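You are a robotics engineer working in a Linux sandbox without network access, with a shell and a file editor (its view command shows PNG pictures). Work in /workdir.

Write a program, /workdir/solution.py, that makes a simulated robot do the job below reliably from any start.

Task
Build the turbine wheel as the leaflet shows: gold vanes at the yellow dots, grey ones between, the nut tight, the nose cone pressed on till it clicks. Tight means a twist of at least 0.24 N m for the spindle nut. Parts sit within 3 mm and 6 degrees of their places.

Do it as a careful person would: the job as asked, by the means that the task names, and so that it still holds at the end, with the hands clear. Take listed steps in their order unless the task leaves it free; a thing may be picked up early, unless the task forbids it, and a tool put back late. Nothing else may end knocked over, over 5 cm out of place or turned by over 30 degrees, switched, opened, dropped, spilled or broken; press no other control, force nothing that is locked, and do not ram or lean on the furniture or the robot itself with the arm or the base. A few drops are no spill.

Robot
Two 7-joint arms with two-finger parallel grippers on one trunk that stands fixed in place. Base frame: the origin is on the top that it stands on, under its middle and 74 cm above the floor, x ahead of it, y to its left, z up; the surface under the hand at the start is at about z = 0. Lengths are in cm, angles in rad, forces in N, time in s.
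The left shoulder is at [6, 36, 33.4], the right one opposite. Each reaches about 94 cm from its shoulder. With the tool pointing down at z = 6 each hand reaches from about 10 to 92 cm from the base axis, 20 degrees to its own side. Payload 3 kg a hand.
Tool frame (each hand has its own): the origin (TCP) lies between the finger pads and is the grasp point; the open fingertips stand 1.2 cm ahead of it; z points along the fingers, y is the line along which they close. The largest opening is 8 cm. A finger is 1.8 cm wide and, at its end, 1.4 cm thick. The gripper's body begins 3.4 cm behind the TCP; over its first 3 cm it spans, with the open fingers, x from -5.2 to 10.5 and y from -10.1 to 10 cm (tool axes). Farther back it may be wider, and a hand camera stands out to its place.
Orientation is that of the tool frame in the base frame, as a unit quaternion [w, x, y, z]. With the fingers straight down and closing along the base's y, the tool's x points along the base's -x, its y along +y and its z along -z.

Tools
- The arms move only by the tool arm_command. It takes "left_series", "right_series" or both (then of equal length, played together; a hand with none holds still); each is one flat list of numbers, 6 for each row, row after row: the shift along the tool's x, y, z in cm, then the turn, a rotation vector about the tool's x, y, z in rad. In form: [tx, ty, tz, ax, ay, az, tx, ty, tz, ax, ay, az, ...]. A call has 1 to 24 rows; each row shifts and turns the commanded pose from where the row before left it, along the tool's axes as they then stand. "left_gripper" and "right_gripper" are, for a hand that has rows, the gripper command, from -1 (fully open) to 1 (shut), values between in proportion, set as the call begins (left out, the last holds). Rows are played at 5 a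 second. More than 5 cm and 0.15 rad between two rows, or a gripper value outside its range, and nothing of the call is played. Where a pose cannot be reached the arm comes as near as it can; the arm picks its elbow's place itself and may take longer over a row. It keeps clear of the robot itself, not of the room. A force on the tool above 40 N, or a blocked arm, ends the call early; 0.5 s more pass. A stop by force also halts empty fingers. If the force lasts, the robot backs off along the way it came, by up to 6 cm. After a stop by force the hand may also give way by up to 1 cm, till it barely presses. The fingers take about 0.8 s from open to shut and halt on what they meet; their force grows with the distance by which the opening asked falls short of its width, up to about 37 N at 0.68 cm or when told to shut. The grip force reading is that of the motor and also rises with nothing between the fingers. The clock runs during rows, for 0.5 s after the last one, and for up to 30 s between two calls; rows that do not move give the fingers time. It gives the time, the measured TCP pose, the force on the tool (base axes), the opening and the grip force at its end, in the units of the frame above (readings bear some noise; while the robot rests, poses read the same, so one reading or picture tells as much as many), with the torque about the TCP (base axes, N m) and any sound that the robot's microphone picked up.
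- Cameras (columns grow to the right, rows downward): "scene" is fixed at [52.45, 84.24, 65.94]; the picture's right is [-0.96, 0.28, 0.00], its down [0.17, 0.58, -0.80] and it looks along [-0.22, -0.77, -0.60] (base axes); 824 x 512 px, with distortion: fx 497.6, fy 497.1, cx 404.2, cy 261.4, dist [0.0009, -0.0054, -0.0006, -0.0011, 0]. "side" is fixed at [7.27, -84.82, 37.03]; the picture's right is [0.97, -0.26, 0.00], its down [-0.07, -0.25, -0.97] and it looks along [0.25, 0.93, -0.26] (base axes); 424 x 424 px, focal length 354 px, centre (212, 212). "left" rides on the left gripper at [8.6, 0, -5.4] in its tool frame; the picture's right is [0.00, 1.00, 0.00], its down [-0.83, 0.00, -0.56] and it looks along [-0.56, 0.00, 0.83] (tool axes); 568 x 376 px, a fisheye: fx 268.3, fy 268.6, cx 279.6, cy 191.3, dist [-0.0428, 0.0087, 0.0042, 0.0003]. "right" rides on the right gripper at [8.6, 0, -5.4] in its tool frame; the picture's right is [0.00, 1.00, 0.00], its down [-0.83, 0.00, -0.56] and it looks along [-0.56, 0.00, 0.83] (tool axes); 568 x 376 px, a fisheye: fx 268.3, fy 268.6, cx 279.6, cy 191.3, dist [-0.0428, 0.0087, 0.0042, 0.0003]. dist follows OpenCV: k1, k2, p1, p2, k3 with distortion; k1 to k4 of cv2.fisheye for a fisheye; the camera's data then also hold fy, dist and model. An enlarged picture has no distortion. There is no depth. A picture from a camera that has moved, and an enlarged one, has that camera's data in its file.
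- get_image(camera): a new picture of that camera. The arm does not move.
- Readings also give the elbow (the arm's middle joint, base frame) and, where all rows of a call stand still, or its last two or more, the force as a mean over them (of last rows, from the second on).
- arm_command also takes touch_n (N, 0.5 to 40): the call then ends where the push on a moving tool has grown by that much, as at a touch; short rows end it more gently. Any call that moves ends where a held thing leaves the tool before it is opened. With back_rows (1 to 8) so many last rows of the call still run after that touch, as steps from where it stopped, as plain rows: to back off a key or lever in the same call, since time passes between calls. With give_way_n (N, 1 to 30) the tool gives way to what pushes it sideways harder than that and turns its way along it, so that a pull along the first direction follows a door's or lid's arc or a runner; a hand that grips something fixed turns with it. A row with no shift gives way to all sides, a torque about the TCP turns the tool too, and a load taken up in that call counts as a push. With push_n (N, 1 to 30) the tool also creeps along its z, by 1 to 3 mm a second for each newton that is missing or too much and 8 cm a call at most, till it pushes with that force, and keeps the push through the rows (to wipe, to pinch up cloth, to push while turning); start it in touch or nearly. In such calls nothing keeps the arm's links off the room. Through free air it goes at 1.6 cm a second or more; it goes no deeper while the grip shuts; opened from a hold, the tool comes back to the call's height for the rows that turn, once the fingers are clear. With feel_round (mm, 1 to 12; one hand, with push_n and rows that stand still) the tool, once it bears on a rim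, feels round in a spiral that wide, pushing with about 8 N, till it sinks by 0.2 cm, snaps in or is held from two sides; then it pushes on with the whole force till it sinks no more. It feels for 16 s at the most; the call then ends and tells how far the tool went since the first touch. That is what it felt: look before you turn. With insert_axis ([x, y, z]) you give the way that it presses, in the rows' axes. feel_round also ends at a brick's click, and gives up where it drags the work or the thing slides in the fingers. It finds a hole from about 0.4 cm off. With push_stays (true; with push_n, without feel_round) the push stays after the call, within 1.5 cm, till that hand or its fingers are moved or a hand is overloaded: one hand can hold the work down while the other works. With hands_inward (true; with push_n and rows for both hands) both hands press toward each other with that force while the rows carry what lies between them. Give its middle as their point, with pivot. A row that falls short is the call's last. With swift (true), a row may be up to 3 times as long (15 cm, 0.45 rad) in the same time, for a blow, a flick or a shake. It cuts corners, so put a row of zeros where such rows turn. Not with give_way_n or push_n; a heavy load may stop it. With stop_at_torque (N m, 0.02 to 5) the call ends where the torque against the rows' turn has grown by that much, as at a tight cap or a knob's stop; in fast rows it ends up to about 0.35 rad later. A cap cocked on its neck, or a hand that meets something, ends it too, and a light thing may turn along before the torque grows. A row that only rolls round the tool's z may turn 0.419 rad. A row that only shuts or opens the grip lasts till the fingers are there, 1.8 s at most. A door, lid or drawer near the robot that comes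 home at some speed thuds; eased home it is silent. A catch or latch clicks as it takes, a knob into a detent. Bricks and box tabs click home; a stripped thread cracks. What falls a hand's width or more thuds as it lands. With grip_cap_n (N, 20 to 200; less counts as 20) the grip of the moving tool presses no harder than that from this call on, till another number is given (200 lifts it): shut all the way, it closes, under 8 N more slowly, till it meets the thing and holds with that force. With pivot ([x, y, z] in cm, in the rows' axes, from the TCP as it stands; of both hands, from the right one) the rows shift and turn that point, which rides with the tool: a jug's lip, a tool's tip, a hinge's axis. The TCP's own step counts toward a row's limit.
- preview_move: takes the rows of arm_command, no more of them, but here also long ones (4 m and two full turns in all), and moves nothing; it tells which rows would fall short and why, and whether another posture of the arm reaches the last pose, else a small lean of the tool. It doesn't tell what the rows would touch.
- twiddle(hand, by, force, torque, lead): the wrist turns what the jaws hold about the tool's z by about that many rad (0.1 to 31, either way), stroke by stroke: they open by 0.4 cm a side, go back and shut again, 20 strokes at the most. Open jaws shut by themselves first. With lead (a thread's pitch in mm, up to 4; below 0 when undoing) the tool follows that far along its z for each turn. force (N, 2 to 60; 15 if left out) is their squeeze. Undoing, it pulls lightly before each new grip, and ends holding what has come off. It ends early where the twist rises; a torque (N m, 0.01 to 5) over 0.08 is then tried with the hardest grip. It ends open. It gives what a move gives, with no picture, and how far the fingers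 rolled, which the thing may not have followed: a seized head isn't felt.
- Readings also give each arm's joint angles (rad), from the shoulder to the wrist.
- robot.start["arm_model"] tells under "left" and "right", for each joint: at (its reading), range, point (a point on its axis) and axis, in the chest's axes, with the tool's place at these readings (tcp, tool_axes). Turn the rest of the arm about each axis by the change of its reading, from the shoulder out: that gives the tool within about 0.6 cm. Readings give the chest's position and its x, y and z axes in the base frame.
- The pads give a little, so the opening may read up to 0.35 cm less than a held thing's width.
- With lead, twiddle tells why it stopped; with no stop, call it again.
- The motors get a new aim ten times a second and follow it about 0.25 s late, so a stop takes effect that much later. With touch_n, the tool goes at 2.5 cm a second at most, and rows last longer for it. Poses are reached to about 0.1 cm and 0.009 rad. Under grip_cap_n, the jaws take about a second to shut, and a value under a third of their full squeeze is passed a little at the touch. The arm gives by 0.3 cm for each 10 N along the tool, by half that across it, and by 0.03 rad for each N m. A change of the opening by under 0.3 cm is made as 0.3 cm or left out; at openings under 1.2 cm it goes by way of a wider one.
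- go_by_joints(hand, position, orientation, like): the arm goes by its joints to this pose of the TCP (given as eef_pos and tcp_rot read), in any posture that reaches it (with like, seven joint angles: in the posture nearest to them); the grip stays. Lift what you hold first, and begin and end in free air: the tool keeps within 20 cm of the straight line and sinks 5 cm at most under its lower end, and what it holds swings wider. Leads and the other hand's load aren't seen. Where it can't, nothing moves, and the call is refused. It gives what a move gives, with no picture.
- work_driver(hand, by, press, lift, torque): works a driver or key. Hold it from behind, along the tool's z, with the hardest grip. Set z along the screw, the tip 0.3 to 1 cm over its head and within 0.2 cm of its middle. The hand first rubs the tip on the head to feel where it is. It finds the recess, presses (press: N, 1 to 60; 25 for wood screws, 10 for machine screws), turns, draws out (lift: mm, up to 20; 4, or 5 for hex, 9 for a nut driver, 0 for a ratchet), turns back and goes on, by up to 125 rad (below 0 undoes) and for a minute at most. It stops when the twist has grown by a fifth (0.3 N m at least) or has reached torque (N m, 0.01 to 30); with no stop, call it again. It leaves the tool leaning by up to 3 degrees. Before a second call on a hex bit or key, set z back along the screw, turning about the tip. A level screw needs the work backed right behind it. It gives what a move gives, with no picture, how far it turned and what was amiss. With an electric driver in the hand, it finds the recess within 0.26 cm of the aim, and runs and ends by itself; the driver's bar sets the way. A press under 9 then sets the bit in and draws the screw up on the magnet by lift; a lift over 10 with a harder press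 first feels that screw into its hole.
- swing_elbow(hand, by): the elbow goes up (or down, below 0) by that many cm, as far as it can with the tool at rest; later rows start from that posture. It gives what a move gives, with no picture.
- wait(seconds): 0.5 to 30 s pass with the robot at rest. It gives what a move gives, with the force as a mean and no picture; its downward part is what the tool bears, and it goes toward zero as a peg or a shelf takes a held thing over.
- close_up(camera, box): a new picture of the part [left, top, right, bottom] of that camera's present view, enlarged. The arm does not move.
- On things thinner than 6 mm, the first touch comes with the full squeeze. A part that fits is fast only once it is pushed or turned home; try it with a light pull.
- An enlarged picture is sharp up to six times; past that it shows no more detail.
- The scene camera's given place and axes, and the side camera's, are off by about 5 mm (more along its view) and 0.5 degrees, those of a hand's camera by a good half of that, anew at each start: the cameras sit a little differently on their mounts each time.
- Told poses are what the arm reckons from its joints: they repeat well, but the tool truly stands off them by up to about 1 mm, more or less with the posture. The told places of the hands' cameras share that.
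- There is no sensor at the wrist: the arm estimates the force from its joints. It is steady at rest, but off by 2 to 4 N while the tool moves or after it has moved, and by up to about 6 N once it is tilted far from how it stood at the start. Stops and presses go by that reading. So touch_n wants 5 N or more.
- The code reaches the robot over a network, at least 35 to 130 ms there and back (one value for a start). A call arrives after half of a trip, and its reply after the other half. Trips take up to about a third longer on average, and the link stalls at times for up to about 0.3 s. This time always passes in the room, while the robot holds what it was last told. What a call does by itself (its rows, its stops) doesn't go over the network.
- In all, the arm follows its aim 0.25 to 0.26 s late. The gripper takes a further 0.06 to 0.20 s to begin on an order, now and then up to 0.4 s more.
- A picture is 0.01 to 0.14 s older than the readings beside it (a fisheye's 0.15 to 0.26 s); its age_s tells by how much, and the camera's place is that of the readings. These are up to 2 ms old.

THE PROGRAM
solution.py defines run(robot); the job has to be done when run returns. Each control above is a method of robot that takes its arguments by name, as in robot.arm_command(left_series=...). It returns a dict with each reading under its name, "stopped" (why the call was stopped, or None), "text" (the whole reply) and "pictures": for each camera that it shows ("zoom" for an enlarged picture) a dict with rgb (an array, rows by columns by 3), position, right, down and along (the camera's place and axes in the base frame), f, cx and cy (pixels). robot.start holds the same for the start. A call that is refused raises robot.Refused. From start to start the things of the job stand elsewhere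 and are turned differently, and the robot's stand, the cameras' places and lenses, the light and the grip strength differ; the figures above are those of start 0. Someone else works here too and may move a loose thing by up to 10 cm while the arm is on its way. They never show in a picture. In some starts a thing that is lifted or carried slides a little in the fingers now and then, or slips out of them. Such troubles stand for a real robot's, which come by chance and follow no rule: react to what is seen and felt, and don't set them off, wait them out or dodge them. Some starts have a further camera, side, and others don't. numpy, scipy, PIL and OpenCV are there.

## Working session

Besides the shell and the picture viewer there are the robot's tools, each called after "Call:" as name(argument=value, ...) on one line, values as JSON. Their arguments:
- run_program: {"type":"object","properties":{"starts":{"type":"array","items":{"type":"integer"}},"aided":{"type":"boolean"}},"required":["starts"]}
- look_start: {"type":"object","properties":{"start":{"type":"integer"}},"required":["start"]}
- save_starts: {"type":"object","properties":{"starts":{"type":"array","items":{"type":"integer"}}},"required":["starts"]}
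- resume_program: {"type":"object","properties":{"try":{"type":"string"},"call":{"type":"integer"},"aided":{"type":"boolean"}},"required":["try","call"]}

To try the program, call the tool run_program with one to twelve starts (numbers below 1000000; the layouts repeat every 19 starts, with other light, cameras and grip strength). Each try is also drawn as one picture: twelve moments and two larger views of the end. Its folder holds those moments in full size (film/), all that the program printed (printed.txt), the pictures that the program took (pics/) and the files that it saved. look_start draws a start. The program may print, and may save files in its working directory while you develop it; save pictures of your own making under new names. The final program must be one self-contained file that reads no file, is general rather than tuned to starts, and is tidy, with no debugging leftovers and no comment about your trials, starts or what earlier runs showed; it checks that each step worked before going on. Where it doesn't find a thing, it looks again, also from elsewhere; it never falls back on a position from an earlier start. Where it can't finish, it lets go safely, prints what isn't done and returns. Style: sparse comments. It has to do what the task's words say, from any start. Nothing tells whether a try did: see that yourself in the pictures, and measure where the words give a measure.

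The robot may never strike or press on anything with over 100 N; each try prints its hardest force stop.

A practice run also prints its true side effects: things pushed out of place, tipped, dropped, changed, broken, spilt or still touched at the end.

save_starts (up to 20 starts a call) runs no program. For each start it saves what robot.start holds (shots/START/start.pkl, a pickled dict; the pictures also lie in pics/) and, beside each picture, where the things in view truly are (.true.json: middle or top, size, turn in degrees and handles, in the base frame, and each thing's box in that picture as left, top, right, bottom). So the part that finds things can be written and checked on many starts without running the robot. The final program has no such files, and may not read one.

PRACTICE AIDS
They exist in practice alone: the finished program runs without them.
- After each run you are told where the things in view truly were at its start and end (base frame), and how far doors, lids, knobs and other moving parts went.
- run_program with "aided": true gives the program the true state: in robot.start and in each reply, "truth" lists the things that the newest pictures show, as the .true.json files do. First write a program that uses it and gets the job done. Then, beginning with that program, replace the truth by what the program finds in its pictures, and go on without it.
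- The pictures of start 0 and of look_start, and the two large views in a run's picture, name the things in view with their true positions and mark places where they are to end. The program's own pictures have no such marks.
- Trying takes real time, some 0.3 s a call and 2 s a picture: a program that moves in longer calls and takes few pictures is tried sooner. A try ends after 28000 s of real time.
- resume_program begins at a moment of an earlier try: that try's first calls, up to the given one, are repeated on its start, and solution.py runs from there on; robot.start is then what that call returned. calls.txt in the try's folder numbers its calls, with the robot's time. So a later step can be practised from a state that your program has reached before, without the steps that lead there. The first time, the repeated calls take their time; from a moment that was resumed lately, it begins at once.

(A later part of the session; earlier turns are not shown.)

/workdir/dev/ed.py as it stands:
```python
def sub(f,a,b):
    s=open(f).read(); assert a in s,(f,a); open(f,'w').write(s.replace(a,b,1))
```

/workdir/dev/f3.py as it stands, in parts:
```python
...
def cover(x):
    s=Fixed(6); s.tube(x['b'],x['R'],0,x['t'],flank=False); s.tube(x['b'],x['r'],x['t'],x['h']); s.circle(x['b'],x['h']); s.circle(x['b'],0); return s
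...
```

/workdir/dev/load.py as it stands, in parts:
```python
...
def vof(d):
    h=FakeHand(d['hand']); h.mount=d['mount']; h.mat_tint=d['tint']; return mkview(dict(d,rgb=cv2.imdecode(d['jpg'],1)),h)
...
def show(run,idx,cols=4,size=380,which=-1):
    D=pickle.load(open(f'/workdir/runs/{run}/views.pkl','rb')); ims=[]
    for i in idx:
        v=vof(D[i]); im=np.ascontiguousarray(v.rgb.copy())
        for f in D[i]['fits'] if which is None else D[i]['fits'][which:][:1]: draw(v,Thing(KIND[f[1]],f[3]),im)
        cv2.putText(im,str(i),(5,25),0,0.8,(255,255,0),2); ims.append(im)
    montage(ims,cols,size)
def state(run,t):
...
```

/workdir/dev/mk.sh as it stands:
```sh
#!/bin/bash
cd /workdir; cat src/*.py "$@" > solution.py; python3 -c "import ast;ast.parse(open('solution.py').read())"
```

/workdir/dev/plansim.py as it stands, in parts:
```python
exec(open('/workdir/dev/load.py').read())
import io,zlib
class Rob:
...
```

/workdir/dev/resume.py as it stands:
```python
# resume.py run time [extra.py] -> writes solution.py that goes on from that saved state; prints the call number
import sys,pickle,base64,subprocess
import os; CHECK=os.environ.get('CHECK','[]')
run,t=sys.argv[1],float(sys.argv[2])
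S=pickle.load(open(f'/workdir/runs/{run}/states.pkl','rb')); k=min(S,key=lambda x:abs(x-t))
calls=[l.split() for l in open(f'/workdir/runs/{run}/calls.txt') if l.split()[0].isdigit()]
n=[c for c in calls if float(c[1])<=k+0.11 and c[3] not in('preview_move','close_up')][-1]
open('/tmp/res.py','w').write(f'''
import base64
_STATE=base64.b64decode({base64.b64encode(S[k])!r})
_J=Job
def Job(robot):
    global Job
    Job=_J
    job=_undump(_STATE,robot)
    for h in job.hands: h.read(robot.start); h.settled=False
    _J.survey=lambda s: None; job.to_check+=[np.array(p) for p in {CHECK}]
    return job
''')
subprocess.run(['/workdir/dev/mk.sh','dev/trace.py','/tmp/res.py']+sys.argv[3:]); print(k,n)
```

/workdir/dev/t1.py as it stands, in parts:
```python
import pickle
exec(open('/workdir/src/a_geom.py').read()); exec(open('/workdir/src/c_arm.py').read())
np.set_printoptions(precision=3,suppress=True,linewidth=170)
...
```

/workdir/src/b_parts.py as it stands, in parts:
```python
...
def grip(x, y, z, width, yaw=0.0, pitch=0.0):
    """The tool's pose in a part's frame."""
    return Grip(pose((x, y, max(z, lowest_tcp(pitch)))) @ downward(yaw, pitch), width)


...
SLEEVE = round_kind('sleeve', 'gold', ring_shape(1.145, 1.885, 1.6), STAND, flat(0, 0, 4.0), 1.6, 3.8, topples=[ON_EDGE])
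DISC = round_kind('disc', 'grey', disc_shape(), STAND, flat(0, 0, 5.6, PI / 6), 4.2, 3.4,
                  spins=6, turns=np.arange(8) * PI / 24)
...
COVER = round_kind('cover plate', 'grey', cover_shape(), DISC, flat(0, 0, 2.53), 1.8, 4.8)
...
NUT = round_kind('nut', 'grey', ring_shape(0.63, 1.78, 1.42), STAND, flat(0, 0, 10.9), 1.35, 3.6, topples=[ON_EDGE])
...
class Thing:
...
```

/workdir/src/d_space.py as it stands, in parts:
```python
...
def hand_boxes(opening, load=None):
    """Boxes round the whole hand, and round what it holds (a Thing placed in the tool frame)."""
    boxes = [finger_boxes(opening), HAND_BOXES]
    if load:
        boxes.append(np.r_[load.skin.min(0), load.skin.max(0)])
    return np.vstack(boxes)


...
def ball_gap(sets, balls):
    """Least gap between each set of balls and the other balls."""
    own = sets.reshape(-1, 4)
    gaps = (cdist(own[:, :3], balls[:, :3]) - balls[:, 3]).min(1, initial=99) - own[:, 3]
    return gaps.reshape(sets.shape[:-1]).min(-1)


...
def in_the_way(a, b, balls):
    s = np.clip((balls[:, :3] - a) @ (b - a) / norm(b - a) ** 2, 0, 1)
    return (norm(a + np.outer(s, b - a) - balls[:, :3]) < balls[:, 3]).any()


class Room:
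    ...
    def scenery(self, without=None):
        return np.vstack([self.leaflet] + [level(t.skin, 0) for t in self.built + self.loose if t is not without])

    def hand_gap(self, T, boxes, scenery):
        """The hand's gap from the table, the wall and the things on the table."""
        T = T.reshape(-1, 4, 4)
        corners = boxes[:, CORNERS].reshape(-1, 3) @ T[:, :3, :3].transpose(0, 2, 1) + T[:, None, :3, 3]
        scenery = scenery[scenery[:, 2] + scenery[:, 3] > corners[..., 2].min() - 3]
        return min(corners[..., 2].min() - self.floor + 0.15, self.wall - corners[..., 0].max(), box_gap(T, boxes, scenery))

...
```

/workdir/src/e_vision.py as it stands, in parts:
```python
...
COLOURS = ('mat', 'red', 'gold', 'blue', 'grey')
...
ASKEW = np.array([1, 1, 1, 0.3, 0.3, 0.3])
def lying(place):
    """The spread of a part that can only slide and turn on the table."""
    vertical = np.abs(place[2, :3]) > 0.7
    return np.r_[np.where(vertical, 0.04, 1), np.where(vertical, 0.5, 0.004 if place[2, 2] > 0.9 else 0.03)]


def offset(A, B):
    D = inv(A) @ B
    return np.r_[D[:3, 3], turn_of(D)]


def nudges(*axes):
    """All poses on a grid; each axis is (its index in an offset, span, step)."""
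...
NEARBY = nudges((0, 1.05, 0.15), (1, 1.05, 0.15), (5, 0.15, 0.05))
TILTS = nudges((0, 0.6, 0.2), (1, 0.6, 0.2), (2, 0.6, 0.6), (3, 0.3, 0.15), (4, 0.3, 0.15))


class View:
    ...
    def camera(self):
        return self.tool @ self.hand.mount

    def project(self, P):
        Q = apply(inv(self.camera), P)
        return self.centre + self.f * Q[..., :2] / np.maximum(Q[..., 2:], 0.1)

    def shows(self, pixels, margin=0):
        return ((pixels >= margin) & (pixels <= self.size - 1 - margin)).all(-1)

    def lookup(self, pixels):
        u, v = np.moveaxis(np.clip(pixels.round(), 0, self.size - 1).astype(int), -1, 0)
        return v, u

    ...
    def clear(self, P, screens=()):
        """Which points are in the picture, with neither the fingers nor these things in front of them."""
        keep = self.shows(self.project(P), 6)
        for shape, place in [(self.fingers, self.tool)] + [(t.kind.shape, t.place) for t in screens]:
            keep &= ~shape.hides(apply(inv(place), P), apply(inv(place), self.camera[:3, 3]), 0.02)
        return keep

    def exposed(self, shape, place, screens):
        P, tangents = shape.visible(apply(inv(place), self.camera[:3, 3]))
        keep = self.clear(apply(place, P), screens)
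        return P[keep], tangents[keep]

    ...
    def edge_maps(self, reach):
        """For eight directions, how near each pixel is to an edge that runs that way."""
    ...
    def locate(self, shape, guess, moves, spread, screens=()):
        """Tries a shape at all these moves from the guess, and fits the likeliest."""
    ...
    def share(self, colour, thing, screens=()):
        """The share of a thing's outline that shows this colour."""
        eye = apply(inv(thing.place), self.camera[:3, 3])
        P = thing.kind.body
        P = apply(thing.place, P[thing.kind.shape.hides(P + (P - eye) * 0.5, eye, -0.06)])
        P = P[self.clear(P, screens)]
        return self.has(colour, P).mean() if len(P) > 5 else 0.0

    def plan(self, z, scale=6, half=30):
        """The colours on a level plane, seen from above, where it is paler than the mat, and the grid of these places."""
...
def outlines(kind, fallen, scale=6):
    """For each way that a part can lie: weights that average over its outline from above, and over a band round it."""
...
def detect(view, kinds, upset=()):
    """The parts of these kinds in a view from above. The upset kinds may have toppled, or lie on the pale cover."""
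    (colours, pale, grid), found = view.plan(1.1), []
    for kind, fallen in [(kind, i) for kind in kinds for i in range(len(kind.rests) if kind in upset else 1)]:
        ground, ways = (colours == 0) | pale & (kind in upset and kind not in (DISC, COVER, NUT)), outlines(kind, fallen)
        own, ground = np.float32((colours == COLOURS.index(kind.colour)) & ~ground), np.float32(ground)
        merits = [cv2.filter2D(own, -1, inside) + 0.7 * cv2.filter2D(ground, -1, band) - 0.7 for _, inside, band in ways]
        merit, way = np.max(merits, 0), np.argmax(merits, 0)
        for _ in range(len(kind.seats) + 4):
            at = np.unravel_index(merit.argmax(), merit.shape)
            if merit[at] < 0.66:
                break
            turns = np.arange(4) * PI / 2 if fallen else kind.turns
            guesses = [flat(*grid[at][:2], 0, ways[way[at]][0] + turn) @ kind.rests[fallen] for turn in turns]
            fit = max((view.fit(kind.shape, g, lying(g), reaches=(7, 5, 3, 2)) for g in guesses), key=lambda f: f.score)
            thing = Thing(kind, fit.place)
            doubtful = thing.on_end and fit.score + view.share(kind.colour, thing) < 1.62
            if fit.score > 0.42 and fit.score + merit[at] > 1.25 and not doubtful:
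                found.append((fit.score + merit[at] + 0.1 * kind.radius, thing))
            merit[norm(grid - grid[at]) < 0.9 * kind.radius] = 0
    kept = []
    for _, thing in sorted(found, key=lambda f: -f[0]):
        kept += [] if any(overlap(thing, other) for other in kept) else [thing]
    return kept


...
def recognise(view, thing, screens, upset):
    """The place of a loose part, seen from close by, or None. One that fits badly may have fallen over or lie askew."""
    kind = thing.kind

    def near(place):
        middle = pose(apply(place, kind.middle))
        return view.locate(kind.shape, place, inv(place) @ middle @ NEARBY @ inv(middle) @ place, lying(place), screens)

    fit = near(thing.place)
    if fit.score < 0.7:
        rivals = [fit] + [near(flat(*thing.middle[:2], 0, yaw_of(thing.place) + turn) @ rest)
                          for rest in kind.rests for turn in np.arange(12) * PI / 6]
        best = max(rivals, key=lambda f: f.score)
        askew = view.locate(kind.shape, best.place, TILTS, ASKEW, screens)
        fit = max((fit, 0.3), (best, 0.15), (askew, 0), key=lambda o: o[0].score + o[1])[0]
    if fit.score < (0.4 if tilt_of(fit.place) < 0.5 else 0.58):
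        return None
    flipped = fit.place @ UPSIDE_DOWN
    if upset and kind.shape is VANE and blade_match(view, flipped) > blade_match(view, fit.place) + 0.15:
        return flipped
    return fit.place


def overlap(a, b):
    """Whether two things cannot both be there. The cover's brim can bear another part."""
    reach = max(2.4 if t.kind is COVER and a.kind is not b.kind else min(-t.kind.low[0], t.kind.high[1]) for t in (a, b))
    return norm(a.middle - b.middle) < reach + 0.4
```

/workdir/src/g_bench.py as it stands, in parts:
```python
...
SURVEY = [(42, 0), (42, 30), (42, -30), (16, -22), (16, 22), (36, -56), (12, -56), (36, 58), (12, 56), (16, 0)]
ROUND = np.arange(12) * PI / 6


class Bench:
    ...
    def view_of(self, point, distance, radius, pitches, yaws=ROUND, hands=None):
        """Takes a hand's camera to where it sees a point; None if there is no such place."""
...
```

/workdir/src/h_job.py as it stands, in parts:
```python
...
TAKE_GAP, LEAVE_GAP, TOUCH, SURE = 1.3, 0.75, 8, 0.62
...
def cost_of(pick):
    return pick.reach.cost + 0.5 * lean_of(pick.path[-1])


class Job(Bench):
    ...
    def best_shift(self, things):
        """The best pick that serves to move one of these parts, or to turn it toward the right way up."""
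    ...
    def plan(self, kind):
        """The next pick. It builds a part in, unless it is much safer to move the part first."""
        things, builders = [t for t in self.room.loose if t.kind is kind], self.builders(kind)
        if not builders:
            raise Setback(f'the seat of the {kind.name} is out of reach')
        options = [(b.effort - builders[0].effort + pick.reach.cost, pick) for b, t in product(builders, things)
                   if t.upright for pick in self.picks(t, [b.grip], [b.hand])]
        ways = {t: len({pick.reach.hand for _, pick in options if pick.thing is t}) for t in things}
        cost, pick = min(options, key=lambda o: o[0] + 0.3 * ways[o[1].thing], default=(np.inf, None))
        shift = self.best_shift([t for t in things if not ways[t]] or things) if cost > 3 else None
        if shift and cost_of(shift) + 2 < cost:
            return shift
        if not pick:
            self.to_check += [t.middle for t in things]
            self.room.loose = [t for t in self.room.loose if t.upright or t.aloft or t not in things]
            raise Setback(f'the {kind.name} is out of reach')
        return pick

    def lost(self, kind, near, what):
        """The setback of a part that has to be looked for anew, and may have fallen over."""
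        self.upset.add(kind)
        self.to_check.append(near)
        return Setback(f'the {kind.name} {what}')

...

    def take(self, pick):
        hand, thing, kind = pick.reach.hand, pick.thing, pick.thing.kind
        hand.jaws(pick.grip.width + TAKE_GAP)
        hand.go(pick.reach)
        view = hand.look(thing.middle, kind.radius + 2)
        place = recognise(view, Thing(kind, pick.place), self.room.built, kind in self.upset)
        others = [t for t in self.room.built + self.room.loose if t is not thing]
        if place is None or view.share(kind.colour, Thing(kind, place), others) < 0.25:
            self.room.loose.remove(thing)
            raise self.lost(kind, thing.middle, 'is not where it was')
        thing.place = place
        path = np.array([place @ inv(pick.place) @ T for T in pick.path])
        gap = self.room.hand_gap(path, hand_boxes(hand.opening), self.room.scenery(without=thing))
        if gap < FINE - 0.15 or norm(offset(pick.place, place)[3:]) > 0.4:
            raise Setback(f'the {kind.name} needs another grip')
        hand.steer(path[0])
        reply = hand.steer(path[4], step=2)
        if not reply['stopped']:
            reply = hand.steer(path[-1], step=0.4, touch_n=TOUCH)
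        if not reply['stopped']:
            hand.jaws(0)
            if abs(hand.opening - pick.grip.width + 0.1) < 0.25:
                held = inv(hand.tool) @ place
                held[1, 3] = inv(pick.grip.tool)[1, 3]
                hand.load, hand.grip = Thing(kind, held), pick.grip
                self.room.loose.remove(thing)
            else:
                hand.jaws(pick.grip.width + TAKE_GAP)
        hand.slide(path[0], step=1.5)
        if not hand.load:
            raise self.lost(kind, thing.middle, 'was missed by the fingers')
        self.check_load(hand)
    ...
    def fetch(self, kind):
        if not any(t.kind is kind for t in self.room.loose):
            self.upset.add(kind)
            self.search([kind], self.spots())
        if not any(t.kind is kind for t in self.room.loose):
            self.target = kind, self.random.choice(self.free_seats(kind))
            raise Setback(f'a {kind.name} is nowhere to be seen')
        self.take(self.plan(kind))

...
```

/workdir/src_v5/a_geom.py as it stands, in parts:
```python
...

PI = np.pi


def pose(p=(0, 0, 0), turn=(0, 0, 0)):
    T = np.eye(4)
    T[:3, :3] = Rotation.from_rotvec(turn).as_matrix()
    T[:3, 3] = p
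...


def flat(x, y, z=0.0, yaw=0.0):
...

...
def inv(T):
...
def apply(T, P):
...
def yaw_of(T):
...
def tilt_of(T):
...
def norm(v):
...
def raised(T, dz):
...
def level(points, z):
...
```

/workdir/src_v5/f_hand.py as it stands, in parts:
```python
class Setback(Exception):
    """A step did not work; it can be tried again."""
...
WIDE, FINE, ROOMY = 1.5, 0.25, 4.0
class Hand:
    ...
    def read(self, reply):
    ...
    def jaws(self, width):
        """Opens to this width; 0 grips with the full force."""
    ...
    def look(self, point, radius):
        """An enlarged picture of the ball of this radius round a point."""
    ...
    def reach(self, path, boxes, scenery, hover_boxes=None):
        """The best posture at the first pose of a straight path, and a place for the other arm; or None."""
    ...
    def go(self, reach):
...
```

```bash
cd /workdir; nproc; cp -r src src_v6; python3 - <<'E'
import sys; sys.path.insert(0,'dev')
from ed import sub
V='src/e_vision.py'; J='src/h_job.py'
sub(V,"""TILTS = nudges((0, 0.6, 0.2), (1, 0.6, 0.2), (2, 0.6, 0.6), (3, 0.3, 0.15), (4, 0.3, 0.15))
""","""PERCHES = raised(nudges((0, 2.1, 0.3), (1, 2.1, 0.3), (2, 1.6, 0.8), (3, 0.4, 0.2), (4, 0.4, 0.2)), 1.6)
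""")
sub(V,'''The upset kinds may have toppled, or lie on the pale cover."""''','''The upset kinds may have toppled, or lie on other parts."""''')
sub(V,"""        ground, ways = (colours == 0) | pale & (kind in upset and kind not in (DISC, COVER, NUT)), outlines(kind, fallen)
        own, ground = np.float32((colours == COLOURS.index(kind.colour)) & ~ground), np.float32(ground)
""","""        own = (colours == COLOURS.index(kind.colour)) & ~(pale & (kind in upset and kind not in (DISC, COVER, NUT)))
        own, ground = np.float32(own), np.float32(~own & (colours < 255) if kind in upset else colours == 0)
        ways = outlines(kind, fallen)
""")
sub(V,'''    """The place of a loose part, seen from close by, or None. One that fits badly may have fallen over or lie askew."""
    kind = thing.kind

    def near(place):
        middle = pose(apply(place, kind.middle))
        return view.locate(kind.shape, place, inv(place) @ middle @ NEARBY @ inv(middle) @ place, lying(place), screens)

    fit = near(thing.place)
    if fit.score < 0.7:
        rivals = [fit] + [near(flat(*thing.middle[:2], 0, yaw_of(thing.place) + turn) @ rest)
                          for rest in kind.rests for turn in np.arange(12) * PI / 6]
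        best = max(rivals, key=lambda f: f.score)
        askew = view.locate(kind.shape, best.place, TILTS, ASKEW, screens)
        fit = max((fit, 0.3), (best, 0.15), (askew, 0), key=lambda o: o[0].score + o[1])[0]
    if fit.score < (0.4 if tilt_of(fit.place) < 0.5 else 0.58):
        return None
''','''    """The place of a loose part, seen from close by, or None. One that fits badly may have toppled, or lie on another."""
    kind = thing.kind

    def near(place, doubt, moves=NEARBY, spread=None):
        about = inv(place) @ pose(apply(place, kind.middle))
        fit = view.locate(kind.shape, place, about @ moves @ inv(about), lying(place) if spread is None else spread, screens)
        return fit._replace(score=fit.score - max(doubt, 0.08 * (tilt_of(fit.place) > 0.5)))

    fit = near(thing.place, 0)
    if fit.score < 0.68:
        lies = [flat(*thing.middle[:2], 0, yaw_of(thing.place) + turn) @ rest for rest in kind.rests for turn in ROUND]
        rival = max((near(lie, 0.08) for lie in lies), key=lambda f: f.score)
        perched = [near(place, 0.16, PERCHES, ASKEW) for place in (thing.place, rival.place)]
        fit = max(fit, rival, *perched, key=lambda f: f.score)
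    if fit.score < 0.5:
        return None
''')
sub(V,'''    """Whether two things cannot both be there. The cover's brim can bear another part."""''','''    """Whether two sightings must be of one thing. The cover's brim can bear another part."""''')
sub(V,"    return norm(a.middle - b.middle) < reach + 0.4","    return a.kind.colour == b.kind.colour and norm(a.middle - b.middle) < reach + 0.4")
sub('src/g_bench.py',"ROUND = np.arange(12) * PI / 6\n","")
sub('src/a_geom.py',"PI = np.pi\n","PI = np.pi\nROUND = np.arange(12) * PI / 6\n")

sub(J,'''        """The next pick. It builds a part in, unless it is much safer to move the part first."""''','''        """The next pick, or None. It builds a part in, unless it is much safer to move the part first."""''')
sub(J,"""        if shift and cost_of(shift) + 2 < cost:
            return shift
        if not pick:
            self.to_check += [t.middle for t in things]
            self.room.loose = [t for t in self.room.loose if t.upright or t.aloft or t not in things]
            raise Setback(f'the {kind.name} is out of reach')
        return pick
""","""        return shift if shift and cost_of(shift) + 2 < cost else pick

    def unblock(self, kind):
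        \"\"\"With no way to take a part of this kind: looks at one closely, and else moves a neighbour away from it.\"\"\"
        thing = self.random.choice([t for t in self.room.loose if t.kind is kind])
        self.examine(self.view_of(thing.middle, 22, kind.radius + 3, (0.38, 0.15, 0.6, -0.1)), thing)
        gaps = {t: cdist(t.skin, thing.skin).min() for t in self.room.loose if t is not thing}
        shifts = (self.best_shift([t]) for t in sorted(gaps, key=gaps.get) if gaps[t] < 4)
        pick = self.plan(kind) or next(filter(None, shifts), None)
        if not pick:
            self.to_check.append(thing.middle)
            raise Setback(f'the {kind.name} is out of reach')
        return pick
""")
sub(J,"""    def take(self, pick):
        hand, thing, kind = pick.reach.hand, pick.thing, pick.thing.kind
        hand.jaws(pick.grip.width + TAKE_GAP)
        hand.go(pick.reach)
        view = hand.look(thing.middle, kind.radius + 2)
        place = recognise(view, Thing(kind, pick.place), self.room.built, kind in self.upset)
        others = [t for t in self.room.built + self.room.loose if t is not thing]
        if place is None or view.share(kind.colour, Thing(kind, place), others) < 0.25:
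            self.room.loose.remove(thing)
            raise self.lost(kind, thing.middle, 'is not where it was')
        thing.place = place
        path = np.array([place @ inv(pick.place) @ T for T in pick.path])
        gap = self.room.hand_gap(path, hand_boxes(hand.opening), self.room.scenery(without=thing))
        if gap < FINE - 0.15 or norm(offset(pick.place, place)[3:]) > 0.4:
""","""    def examine(self, view, thing):
        \"\"\"Brings a loose part's place up to date with a close view.\"\"\"
        kind, others = thing.kind, [t for t in self.room.built + self.room.loose if t is not thing]
        place = view and recognise(view, thing, self.room.built, kind in self.upset)
        if place is None or view.share(kind.colour, Thing(kind, place), others) < 0.25:
            self.room.loose.remove(thing)
            raise self.lost(kind, thing.middle, 'is not where it was')
        thing.place = place

    def take(self, pick):
        hand, thing, kind = pick.reach.hand, pick.thing, pick.thing.kind
        hand.jaws(pick.grip.width + TAKE_GAP)
        hand.go(pick.reach)
        thing.place = pick.place
        self.examine(hand.look(thing.middle, kind.radius + 2 + (kind in self.upset)), thing)
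        path = np.array([thing.place @ inv(pick.place) @ T for T in pick.path])
        gap = self.room.hand_gap(path, hand_boxes(hand.opening), self.room.scenery(without=thing))
        if gap < FINE - 0.15 or norm(offset(pick.place, thing.place)[3:]) > 0.4:
""")
sub(J,"held = inv(hand.tool) @ place\n","held = inv(hand.tool) @ thing.place\n")
sub(J,"self.take(self.plan(kind))","self.take(self.plan(kind) or self.unblock(kind))")
E
dev/mk.sh; for s in 75 79 80 88; do echo $s; grep -n "## state\|SETBACK\|DROPPED" runs/046_start$s/trace.txt | awk -F: '{print $2}' | tr '\n' ';' | cut -c1-900; echo; done
```

```text
2
75
## state 58.5;!! SETBACK the gold vane slipped out of the fingers;## state 94.0;## state 127.0;## DROPPED gold vane [49. -8. 17.];!! SETBACK the gold vane slipped out of the fingers;## state 154.4;## state 187.2;!! SETBACK the grey vane slipped out of the fingers;## state 210.1;## state 257.2;## state 293.6;## state 328.7;## state 364.6;## state 390.1;## DROPPED gold vane [ 44. -24.  14.];!! SETBACK the gold vane slipped out of the fingers;## state 411.8;## state 444.6;## state 472.8;## DROPPED gold vane [ 47. -12.  10.];!! SETBACK the gold vane slipped out of the fingers;## state 495.0;!! SETBACK the gold vane slipped out of the fingers;## state 530.7;## DROPPED gold vane [39. 14. 17.];!! SETBACK the gold vane slipped out of the fingers;## state 560.6;## state 606.9;!! SETBACK the gold vane slipped out of the fingers;## state 639.7;## state 681.2;## state 715.3;## state 761.3;!! SETBACK

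79
## state 77.3;## state 110.3;## state 144.8;## state 181.8;## DROPPED sleeve [51. 21. 12.];!! SETBACK the sleeve slipped out of the fingers;## state 215.7;!! SETBACK the sleeve is out of reach;## state 231.1;!! SETBACK the sleeve is out of reach;## state 241.0;!! SETBACK the sleeve is out of reach;## state 251.8;!! SETBACK the sleeve is out of reach;## state 260.7;!! SETBACK the sleeve is out of reach;## state 274.6;!! SETBACK the sleeve is out of reach;## state 284.3;!! SETBACK the sleeve is out of reach;## state 293.2;!! SETBACK the sleeve is out of reach;## state 303.8;!! SETBACK the sleeve is out of reach;## state 313.3;!! SETBACK the sleeve is out of reach;## state 323.7;!! SETBACK the sleeve is out of reach;## state 335.3;!! SETBACK the sleeve is out of reach;## state 352.2;!! SETBACK the sleeve is out of reach;## state 361.4;!! SETBACK the sleeve is out of reach;## state 372.0;!! 

80
## state 106.3;## state 143.0;## state 178.1;## state 224.4;## DROPPED grey vane [23. 18. 16.];!! SETBACK the grey vane slipped out of the fingers;## state 251.7;## state 284.3;## state 321.8;## DROPPED sleeve [24. 52. 13.];!! SETBACK the sleeve slipped out of the fingers;## state 358.6;## DROPPED sleeve [28. 46. 11.];!! SETBACK the sleeve slipped out of the fingers;## state 392.0;## DROPPED sleeve [28. 47. 14.];!! SETBACK the sleeve slipped out of the fingers;## state 424.0;## DROPPED sleeve [28. 48. 10.];!! SETBACK the sleeve slipped out of the fingers;## state 457.0;## DROPPED sleeve [31. 35. 13.];!! SETBACK the sleeve slipped out of the fingers;## state 493.7;!! SETBACK the sleeve is not where it was;## state 528.9;!! SETBACK the sleeve is not where it was;## state 553.4;!! SETBACK the sleeve is not where it was;## state 574.1;!! SETBACK the sleeve is not where it was;## state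 589.7;

88
## state 60.3;## state 106.1;## DROPPED washer [ 46. -11.  17.];!! SETBACK the washer slipped out of the fingers;## state 134.5;## DROPPED washer [ 43. -11.  16.];!! SETBACK the washer slipped out of the fingers;## state 172.3;## state 209.6;## state 244.1;## DROPPED disc [50. 22. 13.];!! SETBACK the disc slipped out of the fingers;## state 277.6;## state 312.4;## state 344.6;## state 378.1;## state 414.3;## state 449.8;## state 483.6;## DROPPED gold vane [ 33. -13.  18.];!! SETBACK the gold vane slipped out of the fingers;## state 517.2;!! SETBACK the gold vane needs another grip;## state 537.1;## DROPPED gold vane [ 30. -11.  10.];!! SETBACK the gold vane slipped out of the fingers;## state 562.7;!! SETBACK the gold vane needs another grip;## state 582.7;## DROPPED gold vane [ 31. -18.  10.];!! SETBACK the gold vane slipped out of the fingers;## state 610.3;!! SETBACK the gold vane nee
```

```bash
cd /workdir; cat > /tmp/reg.py <<'E'
import sys,glob,pickle,re
def load(d):
    g={}
    for f in sorted(glob.glob(f'/workdir/{d}/*.py')): exec(compile(open(f).read(),f,'exec'),g)
    return g
import numpy as np,cv2,time
cv2.setNumThreads(1)
G=[load('src_v6'),load('src')]
class H: pass
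def view(g,d):
    h=H(); h.mount=d['mount']; h.mat_tint=d['tint']; h.tool=d['tool']; h.opening=d['opening']; R=d['tool'][:3,:3]@g['MOUNT'][:3,:3]
    return g['View'](dict(rgb=cv2.imdecode(d['jpg'],1),f=d['f'],cx=d['centre'][0],cy=d['centre'][1],right=R[:,0],down=R[:,1],along=R[:,2]),h)
part=int(sys.argv[1]); rng=np.random.default_rng(part); n=0; T=[0,0]
for run in sorted(glob.glob('/workdir/runs/046_*')+glob.glob('/workdir/runs/042_*'))[part::2]:
    D=pickle.load(open(run+'/views.pkl','rb'))
    idx=sorted({int(m) for m in re.findall(r'detect (\d+)',open(run+'/trace.txt').read())})
    for i in rng.permutation(idx)[:3]:
        out=[]
        for k,g in enumerate(G):
            t=time.time(); r=g['detect'](view(g,D[i]),g['ORDER'],g['ORDER']); T[k]+=time.time()-t
            st=D[i]['built'][0][1][:2,3] if D[i]['built'] else np.array([999,999])
            out.append([(x.kind.name,x.upright,x.middle[:2]) for x in r if np.linalg.norm(x.middle[:2]-st)>6.5])
        n+=len(out[0])
        diff=[[(a[0],bool(a[1]),a[2].round().tolist()) for a in out[k] if not any(a[0]==b[0] and a[1]==b[1] and np.linalg.norm(a[2]-b[2])<1 for b in out[1-k])] for k in (0,1)]
        if diff[0] or diff[1]: print(run[-11:],i,'old only',diff[0],'new only',diff[1],flush=True)
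print(n,T)
E
(python3 /tmp/reg.py 0 > /tmp/r0.txt 2>&1 & python3 /tmp/reg.py 1 > /tmp/r1.txt 2>&1; wait); cat /tmp/r0.txt /tmp/r1.txt | cut -c1-330
```

```text
042_start70 16 old only [] new only [('washer', False, [57.0, 4.0])]
042_start72 77 old only [] new only [('gold vane', False, [26.0, 25.0]), ('grey vane', False, [26.0, 29.0])]
042_start72 12 old only [('sleeve', False, [27.0, 48.0])] new only [('grey vane', False, [39.0, 52.0])]
042_start81 0 old only [('sleeve', False, [32.0, 22.0])] new only [('nut', False, [37.0, 13.0])]
046_start66 71 old only [] new only [('gold vane', False, [45.0, -5.0]), ('grey vane', True, [45.0, -8.0])]
046_start66 67 old only [] new only [('gold vane', True, [45.0, -5.0]), ('grey vane', True, [45.0, -9.0])]
046_start79 23 old only [('nut', False, [75.0, 20.0])] new only []
046_start79 25 old only [('washer', False, [64.0, 20.0]), ('nut', False, [75.0, 20.0])] new only [('sleeve', True, [51.0, 22.0]), ('nut', False, [35.0, -6.0])]
046_start79 33 old only [] new only [('sleeve', True, [51.0, 22.0])]
046_start82 45 old only [('gold vane', True, [44.0, -7.0])] new only [('sleeve', False, [38.0, 7.0]), ('gold vane', True, [31.0, 2.0]), ('gold vane', True, [45.0, -6.0]), ('nut', False, [41.0, -6.0])]
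046_start82 60 old only [] new only [('gold vane', True, [29.0, 7.0])]
046_start86 2 old only [] new only [('grey vane', False, [53.0, -19.0])]
272 [260.58841371536255, 268.20316529273987]
042_start68 92 old only [] new only [('gold vane', False, [24.0, 25.0]), ('washer', True, [55.0, 14.0])]
042_start68 101 old only [('gold vane', True, [32.0, 34.0]), ('washer', False, [37.0, 32.0]), ('nut', False, [28.0, 17.0])] new only [('washer', False, [28.0, 18.0]), ('sleeve', False, [33.0, 34.0])]
042_start71 127 old only [] new only [('washer', False, [41.0, -4.0])]
042_start73 69 old only [('nut', False, [59.0, 6.0]), ('sleeve', False, [47.0, -9.0])] new only [('gold vane', True, [45.0, -10.0])]
042_start76 20 old only [] new only [('grey vane', False, [74.0, -6.0])]
042_start78 17 old only [('gold vane', False, [22.0, 4.0])] new only [('gold vane', True, [22.0, 4.0])]
042_start83 76 old only [] new only [('gold vane', False, [32.0, 6.0])]
042_start83 0 old only [] new only [('nut', False, [24.0, -0.0]), ('washer', False, [55.0, -2.0])]
046_start67 22 old only [('nut', False, [58.0, 12.0])] new only []
046_start67 89 old only [] new only [('gold vane', True, [30.0, 1.0])]
046_start75 62 old only [] new only [('gold vane', True, [31.0, 2.0]), ('nut', False, [43.0, -3.0])]
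046_start75 66 old only [] new only [('gold vane', True, [31.0, 2.0]), ('sleeve', False, [38.0, -10.0])]
046_start75 45 old only [('sleeve', False, [46.0, 0.0])] new only [('gold vane', True, [45.0, 0.0])]
046_start85 105 old only [('nut', False, [32.0, -11.0]), ('nut', False, [59.0, -25.0])] new only [('nut', False, [41.0, -11.0]), ('gold vane', True, [29.0, 1.0]), ('gold vane', True, [29.0, -7.0]), ('gold vane', True, [36.0, 5.0]), ('washer', False, [32.0, -11.0]), ('washer', False, [45.0, -3.0]), ('nut', False, [39.0, 1.0])]
046_start85 91 old only [] new only [('gold vane', True, [44.0, -5.0])]
046_start85 82 old only [('sleeve', False, [46.0, -4.0])] new only [('gold vane', True, [45.0, -4.0])]
046_start88 0 old only [] new only [('gold vane', True, [33.0, 32.0])]
046_start88 49 old only [] new only [('gold vane', True, [45.0, -1.0])]
216 [254.657208442688, 269.73638248443604]
```

```bash
cd /workdir; python3 - <<'E'
s=open('/tmp/reg.py').read()
s=s.replace("part=int","exec(open('/workdir/dev/load.py').read())\npart=int")
s=s.replace("    idx=sorted","    room=state(run.split('/')[-1],0).room\n    idx=sorted")
s=s.replace("t=time.time(); r=g['detect'](view(g,D[i]),g['ORDER'],g['ORDER']); T[k]+=time.time()-t",
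"""v=view(g,D[i]); KK={x.name:x for x in (g['STAND'],)+g['ORDER']}; bl=[g['Thing'](KK[a],b) for a,b in D[i]['built']]
            kinds=[x for x in g['ORDER'] if sum(b.kind is x for b in bl)<len(x.seats)]
            t=time.time(); r=g['detect'](v,kinds,g['ORDER']); T[k]+=time.time()-t
            r=[t for t in r if ball_gap(level([t.middle], 0), room.body) > -2 and norm((t.middle - room.leaflet[:, :3])[:, :2]).min() > 2 and not in_the_way(v.camera[:3, 3], t.middle, room.leaflet) and v.clear(t.skin, bl[1:]).mean() > 0.6]""")
s=s.replace("st=D[i]['built'][0][1][:2,3] if D[i]['built'] else np.array([999,999])","st=room.built[0].place[:2,3]")
open('/tmp/reg.py','w').write(s)
E
(python3 /tmp/reg.py 0 > /tmp/r0.txt 2>&1 & python3 /tmp/reg.py 1 > /tmp/r1.txt 2>&1; wait); cat /tmp/r0.txt /tmp/r1.txt | cut -c1-330
```

```text
042_start72 12 old only [('sleeve', False, [27.0, 48.0])] new only []
042_start81 0 old only [('sleeve', False, [32.0, 22.0])] new only []
046_start79 25 old only [] new only [('sleeve', True, [51.0, 22.0])]
046_start79 33 old only [] new only [('sleeve', True, [51.0, 22.0])]
238 [212.87441658973694, 216.1603066921234]
042_start78 17 old only [('gold vane', False, [22.0, 4.0])] new only [('gold vane', True, [22.0, 4.0])]
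161 [186.89732003211975, 192.75199723243713]
```

```bash
cd /workdir; for s in 75 88; do grep "## state\|SETBACK" runs/046_start$s/trace.txt | grep -B1 -m1 "out of reach"; done; python3 dev/resume.py 046_start79 215.7; cat runs/046_start79/calls.txt | head -3
```

```text
## state 761.3
!! SETBACK the gold vane is out of reach
## state 722.4
!! SETBACK the gold vane is out of reach
215.7 ['131', '215.7', 's', 'wait']
1 1.5 s go_by_joints
2 4.5 s go_by_joints
3 6.1 s go_by_joints
```

Call:
resume_program(try="046_start79", call=131)

```text
start 79: the program ran to its end; ended at 502 s after 114 calls; force stops 0; side effects: none; picture: runs/047_start79/film.png
truly, at the start (base frame, cm): brass sleeve middle [55.8, 30.4, 0.8], turned 151.0 degrees; turbine disc middle [48.8, 18.0, 2.1], turned -106.0 degrees; gold turbine vane middle [21.9, 5.0, 1.1], turned 54.0 degrees; grey turbine vane middle [29.5, 8.7, 1.1], turned 85.0 degrees; gold turbine vane middle [31.8, 25.9, 1.1], turned 80.0 degrees; grey turbine vane middle [35.5, 13.8, 1.1], turned -72.0 degrees; gold turbine vane middle [38.0, 27.5, 1.1], turned 92.0 degrees; grey turbine vane middle [25.8, 21.3, 1.1], turned 106.0 degrees; gold turbine vane middle [31.6, -14.0, 1.1], turned -75.0 degrees; grey turbine vane middle [16.3, -11.9, 1.1], turned -109.0 degrees; gold turbine vane middle [37.1, -13.6, 1.1], turned -83.0 degrees; grey turbine vane middle [32.2, -23.2, 1.1], turned -85.0 degrees; gold turbine vane middle [22.8, -21.3, 1.1], turned 85.0 degrees; grey turbine vane middle [38.3, -22.6, 1.1], turned -100.0 degrees; cover plate middle [49.9, -11.2, 1.0], turned -9.0 degrees; thick washer middle [26.4, -33.7, 0.5], turned 42.0 degrees
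truly, at the end (base frame, cm): brass sleeve middle [50.9, 22.3, 3.3], turned 146.0 degrees; turbine disc middle [48.8, 18.0, 2.1], turned -106.0 degrees; gold turbine vane middle [43.9, -38.0, 1.1], turned 0.0 degrees; grey turbine vane middle [40.0, 37.9, 1.1], turned -120.0 degrees; gold turbine vane middle [31.8, 25.9, 1.1], turned 80.0 degrees; grey turbine vane middle [55.9, -34.1, 1.1], turned -120.0 degrees; gold turbine vane middle [38.0, 27.5, 1.1], turned 92.0 degrees; grey turbine vane middle [25.8, 21.3, 1.1], turned 106.0 degrees; gold turbine vane middle [31.6, -14.0, 1.1], turned -75.0 degrees; grey turbine vane middle [16.3, -11.9, 1.1], turned -109.0 degrees; gold turbine vane middle [37.1, -13.6, 1.1], turned -83.0 degrees; grey turbine vane middle [32.2, -23.2, 1.1], turned -85.0 degrees; gold turbine vane middle [22.8, -21.3, 1.1], turned 85.0 degrees; grey turbine vane middle [38.3, -22.6, 1.1], turned -100.0 degrees; cover plate middle [49.9, -11.2, 1.0], turned -9.0 degrees; thick washer middle [26.4, -33.7, 0.5], turned 42.0 degrees
Trying again: the sleeve is not where it was.
Trying again: the sleeve is not where it was.
Trying again: the sleeve is not where it was.
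Trying again: the sleeve is not where it was.
Trying again: the sleeve is not where it was.
Trying again: the sleeve is not where it was.
Trying again: the sleeve is not where it was.
Trying again: the sleeve is not where it was.
Trying again: the sleeve is not where it was.
Trying again: the sleeve is not where it was.
Trying again: the sleeve is not where it was.
Trying again: the sleeve is not where it was.
Trying again: the sleeve is not where it was.
Trying again: the sleeve is not where it was.
Trying again: the sleeve is not where it was.
Not finished: the sleeve is not where it was. Not done: sleeve, disc, gold vane, grey vane, cover plate, washer, nut, nose cone
```

```bash
cd /workdir; grep -v "go_by\|wait\|arm_com" runs/047_start79/trace.txt | awk '!/locate/ || NR<60' | cut -c1-170 | head -60 | tail -48; python3 - <<'E'
exec(open('dev/load.py').read())
show('047_start79',[0,1,2,3,4,5],3,420)
E
```

```text
   locate sleeve score 0.17 off [-0.961  0.712  0.    -0.    -0.    -0.   ]
   locate sleeve score 0.18 off [-0.33   1.181  0.001 -0.     0.     0.026]
   locate sleeve score 0.17 off [ 0.169  1.182  0.    -0.     0.     0.027]
   locate sleeve score 0.18 off [ 0.85   0.883 -0.    -0.     0.    -0.035]
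   locate sleeve score 0.18 off [ 1.182  0.341  0.001  0.     0.    -0.026]
   locate sleeve score 0.17 off [ 1.203 -0.149 -0.     0.     0.     0.095]
   locate sleeve score 0.17 off [ 0.961 -0.712  0.     0.     0.    -0.   ]
   locate sleeve score 0.18 off [ 0.33  -1.181  0.001  0.    -0.     0.026]
   locate sleeve score 0.17 off [-0.169 -1.182  0.     0.    -0.     0.027]
   locate sleeve score 0.23 off [-0.001 -0.636 -1.095 -0.155  0.014 -0.   ]
   locate sleeve score 0.30 off [-0.003  0.013 -1.509  0.053  0.001 -0.   ]
   locate sleeve score 0.35 off [-0.001  0.541 -1.335 -0.18   0.013 -0.   ]
   locate sleeve score 0.31 off [-0.     1.17  -0.884  0.127  0.006 -0.   ]
   locate sleeve score 0.20 off [-0.001  0.454 -0.923 -0.078 -0.018  0.   ]
   locate sleeve score 0.23 off [ 0.     0.498 -0.326  0.02  -0.002 -0.   ]
   locate sleeve score 0.23 off [-0.001  0.385  1.116 -0.157 -0.015 -0.   ]
   locate sleeve score 0.30 off [-0.004  0.069  1.513  0.053 -0.004  0.   ]
   locate sleeve score 0.36 off [-0.002 -0.831  1.362 -0.179 -0.015 -0.   ]
   locate sleeve score 0.31 off [-0.    -0.965  0.897  0.127 -0.006 -0.   ]
   locate sleeve score 0.19 off [-0.001 -0.086  0.996 -0.025  0.003  0.   ]
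   locate sleeve score 0.24 off [ 0.001 -0.466  0.323  0.017  0.002 -0.   ]
   locate sleeve score 0.28 off [-1.088 -1.168  0.814  0.144  0.141 -0.117]
   locate sleeve score 0.42 off [-0.812 -0.633  0.008 -0.01  -0.007 -0.038]
!! SETBACK the sleeve is not where it was
  go left cost 0.15 q [0.168 0.149 0.039 1.715 0.071 1.649 0.2  ] park [0]
 view 2 f=450 tool-aim [-0.007 -0.038 -0.008 -0.001 -0.002  0.002]
   detect 2 [('disc', 48.8, 18.0), ('nose cone', 48.6, 29.2), ('gold vane', 31.7, 25.8), ('gold vane', 37.9, 27.5), ('grey vane', 39.9, 38.0), ('sleeve', 50.8, 22.2)]
== make_room [] cpu 13
## state 234.2
== fetch ['sleeve'] cpu 13
  go left cost 0.22 q [0.094 0.321 0.052 2.123 0.255 1.016 0.5  ] park [0]
 view 3 f=1128 tool-aim [-0.013 -0.     0.012  0.     0.002  0.004]
   locate sleeve score 0.28 off [-0.181  0.067  0.001 -0.    -0.     0.11 ]
   locate sleeve score 0.25 off [ 0.164  0.2    0.    -0.     0.    -0.083]
   locate sleeve score 0.26 off [ 0.243  0.083 -0.    -0.     0.    -0.03 ]
   locate sleeve score 0.26 off [ 0.346 -0.013  0.001  0.    -0.     0.065]
   locate sleeve score 0.26 off [ 0.195 -0.166 -0.     0.     0.    -0.015]
   locate sleeve score 0.25 off [ 0.079  0.045  0.     0.    -0.     0.104]
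   locate sleeve score 0.26 off [ 0.163  0.034 -0.    -0.    -0.     0.003]
   locate sleeve score 0.25 off [-0.164 -0.2    0.     0.    -0.    -0.083]
   locate sleeve score 0.26 off [-0.243 -0.083 -0.     0.    -0.    -0.03 ]
   locate sleeve score 0.26 off [-0.346  0.013  0.001 -0.     0.     0.061]
   locate sleeve score 0.26 off [-0.195  0.166 -0.    -0.    -0.    -0.015]
   locate sleeve score 0.25 off [-0.079 -0.045  0.    -0.     0.     0.105]
   locate sleeve score 0.24 off [-0.154 -0.029  0.    -0.     0.     0.035]
   locate sleeve score 0.32 off [-0.003 -1.317  0.738 -0.115  0.023 -0.   ]
   locate sleeve score 0.34 off [ 0.002  0.683 -0.31  -0.099  0.005 -0.   ]
!! SETBACK the sleeve is not where it was
```

View /tmp/m.png

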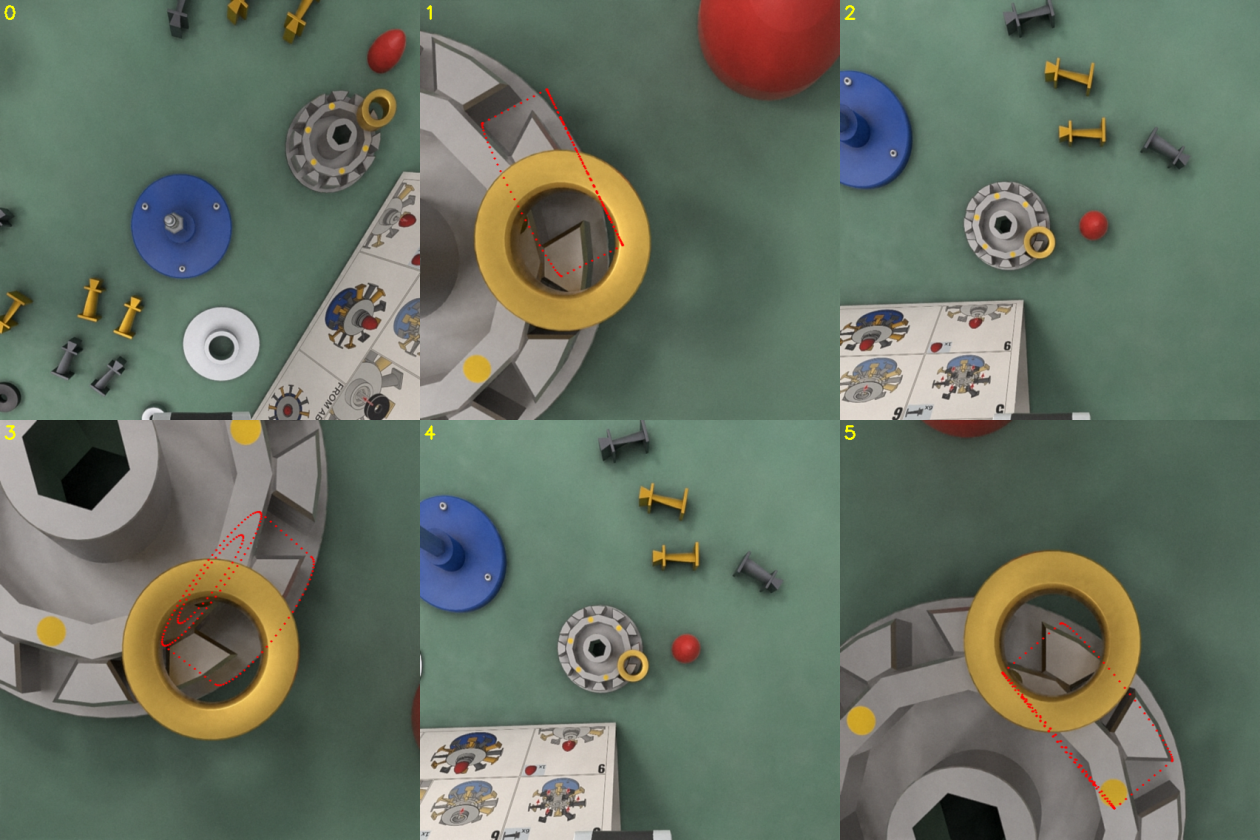

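```bash
cd /workdir; cat > /tmp/t.py <<'E'
exec(open('dev/load.py').read())
D=pickle.load(open('runs/047_start79/views.pkl','rb'))
for i in (1,3,5,7):
    v=vof(D[i]); g=D[i]['fits'][0][2]; true=flat(50.9,22.3,2.5,yaw_of(g))
    print(i,offset(g,true), v.fit(SLEEVE.shape,true,ASKEW,reaches=(12,8,4,3)).score, v.fit(SLEEVE.shape,g,ASKEW,start=true,reaches=(12,8,4,3)).score, (v.camera[:3,3]-true[:3,3]))
    P,t=v.exposed(SLEEVE.shape,true,()); P0,_=v.exposed(SLEEVE.shape,g,()); print(len(P),len(P0))
    about=inv(g)@pose(apply(g,SLEEVE.middle)); places=g@about@PERCHES@inv(about); P,tangents=v.exposed(SLEEVE.shape,g,())
    some=np.random.default_rng(0).permutation(len(P))[:160]
    pixels, ahead = (v.project(p[some] @ places[:, :3, :3].transpose(0, 2, 1) + places[:, None, :3, 3]) for p in (P, P + 0.01 * tangents))
    way = np.round(np.arctan2(*np.moveaxis(ahead - pixels, -1, 0)[::-1]) * 8 / PI).astype(int) % 8
    for rr in (0.08,0.15):
        reach = max(2, round(rr * v.f / norm(g[:3, 3] - v.camera[:3, 3])))
        merit = (v.edge_maps(reach)[(way, *v.lookup(pixels))] * v.shows(pixels)).mean(1)
        o=np.argsort(-merit)[:3]; print(rr,[(round(merit[k],2),offset(true,places[k])[:5].round(1)) for k in o])
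E
python3 /tmp/t.py
```

```text
1 [-0.731 -1.292  2.498 -0.    -0.     0.   ] 0.8698203062804389 0.09052349673681248 [ 0.968  1.482 20.083]
122 122
0.08 [(np.float32(0.87), array([ 0.2, -0.1, -0.1, -0.1, -0.2])), (np.float32(0.85), array([-0.6, -0.1,  0.8, -0.1,  0.4])), (np.float32(0.82), array([-0.4,  0. , -0.1,  0.1,  0.2]))]
0.15 [(np.float32(0.94), array([ 0.2, -0.1, -0.1, -0.1, -0.2])), (np.float32(0.93), array([-0.6, -0.1,  0.8, -0.1,  0.4])), (np.float32(0.92), array([-0.4,  0. , -0.1,  0.1,  0.2]))]
3 [ 0.157  0.074  2.5   -0.     0.    -0.   ] 0.8927444477599732 0.2697808524137686 [ 0.131  0.45  20.108]
122 122
0.08 [(np.float32(0.91), array([-0.2,  0.4,  0.7,  0.2,  0.1])), (np.float32(0.9), array([-0.4, -0.2,  0.7, -0.1,  0.2])), (np.float32(0.87), array([-0.4, -0.2, -0.1, -0.1,  0.2]))]
0.15 [(np.float32(0.95), array([-0.2,  0.4,  0.7,  0.2,  0.1])), (np.float32(0.95), array([-0.4, -0.2,  0.7, -0.1,  0.2])), (np.float32(0.94), array([-0.4, -0.2, -0.1, -0.1,  0.2]))]
5 [ 0.097  0.06   2.496  0.    -0.    -0.   ] 0.900709479716629 0.29476445260384093 [ 0.194 -0.561 20.109]
122 122
0.08 [(np.float32(0.89), array([-0.1, -0.1, -0.1, -0. ,  0. ])), (np.float32(0.83), array([-0.2, -0.1, -0.1, -0.1,  0.2])), (np.float32(0.8), array([ 0.5,  0.2,  0.8,  0.2, -0.4]))]
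0.15 [(np.float32(0.95), array([-0.1, -0.1, -0.1, -0. ,  0. ])), (np.float32(0.93), array([-0.2, -0.1, -0.1, -0.1,  0.2])), (np.float32(0.91), array([ 0.5,  0.2,  0.8,  0.2, -0.4]))]
7 [ 0.094  0.025  2.5   -0.     0.    -0.   ] 0.9310137528636161 0.2560158165407289 [-0.445  0.442 20.115]
122 122
0.08 [(np.float32(0.93), array([-0.1, -0. , -0.1,  0. , -0. ])), (np.float32(0.87), array([ 0.5,  0.1,  0.8,  0.1, -0.4])), (np.float32(0.82), array([-0.2, -0.1, -0.1, -0. ,  0.2]))]
0.15 [(np.float32(0.96), array([-0.1, -0. , -0.1,  0. , -0. ])), (np.float32(0.94), array([ 0.5,  0.1,  0.8,  0.1, -0.4])), (np.float32(0.92), array([-0.2, -0.1, -0.1, -0. ,  0.2]))]
```

```bash
cd /workdir; cat > /tmp/t.py <<'E'
exec(open('dev/load.py').read())
D=pickle.load(open('runs/047_start79/views.pkl','rb'))
for i in (3,):
    v=vof(D[i]); g=D[i]['fits'][0][2]; true=flat(50.9,22.3,2.5,yaw_of(g))
    f=v.fit(SLEEVE.shape,true,ASKEW,reaches=(12,8,4,3)); print(offset(true,f.place)); print(f.weight); print(np.linalg.eigvalsh(f.weight))
    for r in [(12,),(12,8),(4,)]:
        f=v.fit(SLEEVE.shape,g,ASKEW,start=true,reaches=r); print(r,offset(true,f.place),f.score)
    print(ASKEW)
E
python3 /tmp/t.py
```

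```text
[ 0.108  0.085  0.131  0.044 -0.077  0.004]
[[ 57247.404  12783.946  -4498.175 -10106.525  66957.944     70.123]
 [ 12783.946  46792.016  -2671.188 -59368.739  10099.99      68.027]
 [ -4498.175  -2671.188   1310.435   3280.104  -5781.902      6.534]
 [-10106.525 -59368.739   3280.104  83965.588 -12636.747    -76.612]
 [ 66957.944  10099.99   -5781.902 -12636.747  93337.028     66.327]
 [    70.123     68.027      6.534    -76.612     66.327      0.387]]
[     0.018    848.665   1160.84    7834.413 112234.064 160574.857]
(12,) [-0.014 -0.046 -2.238 -0.037 -0.03   0.171] 0.0005046951672021395
(12, 8) [ 0.178 -0.247 -1.877 -0.186 -0.157  0.114] 0.33393566242305917
(4,) [-0.075 -0.045 -2.102 -0.003  0.013 -0.218] 6.311159977175888e-05
[1.  1.  1.  0.3 0.3 0.3]
```

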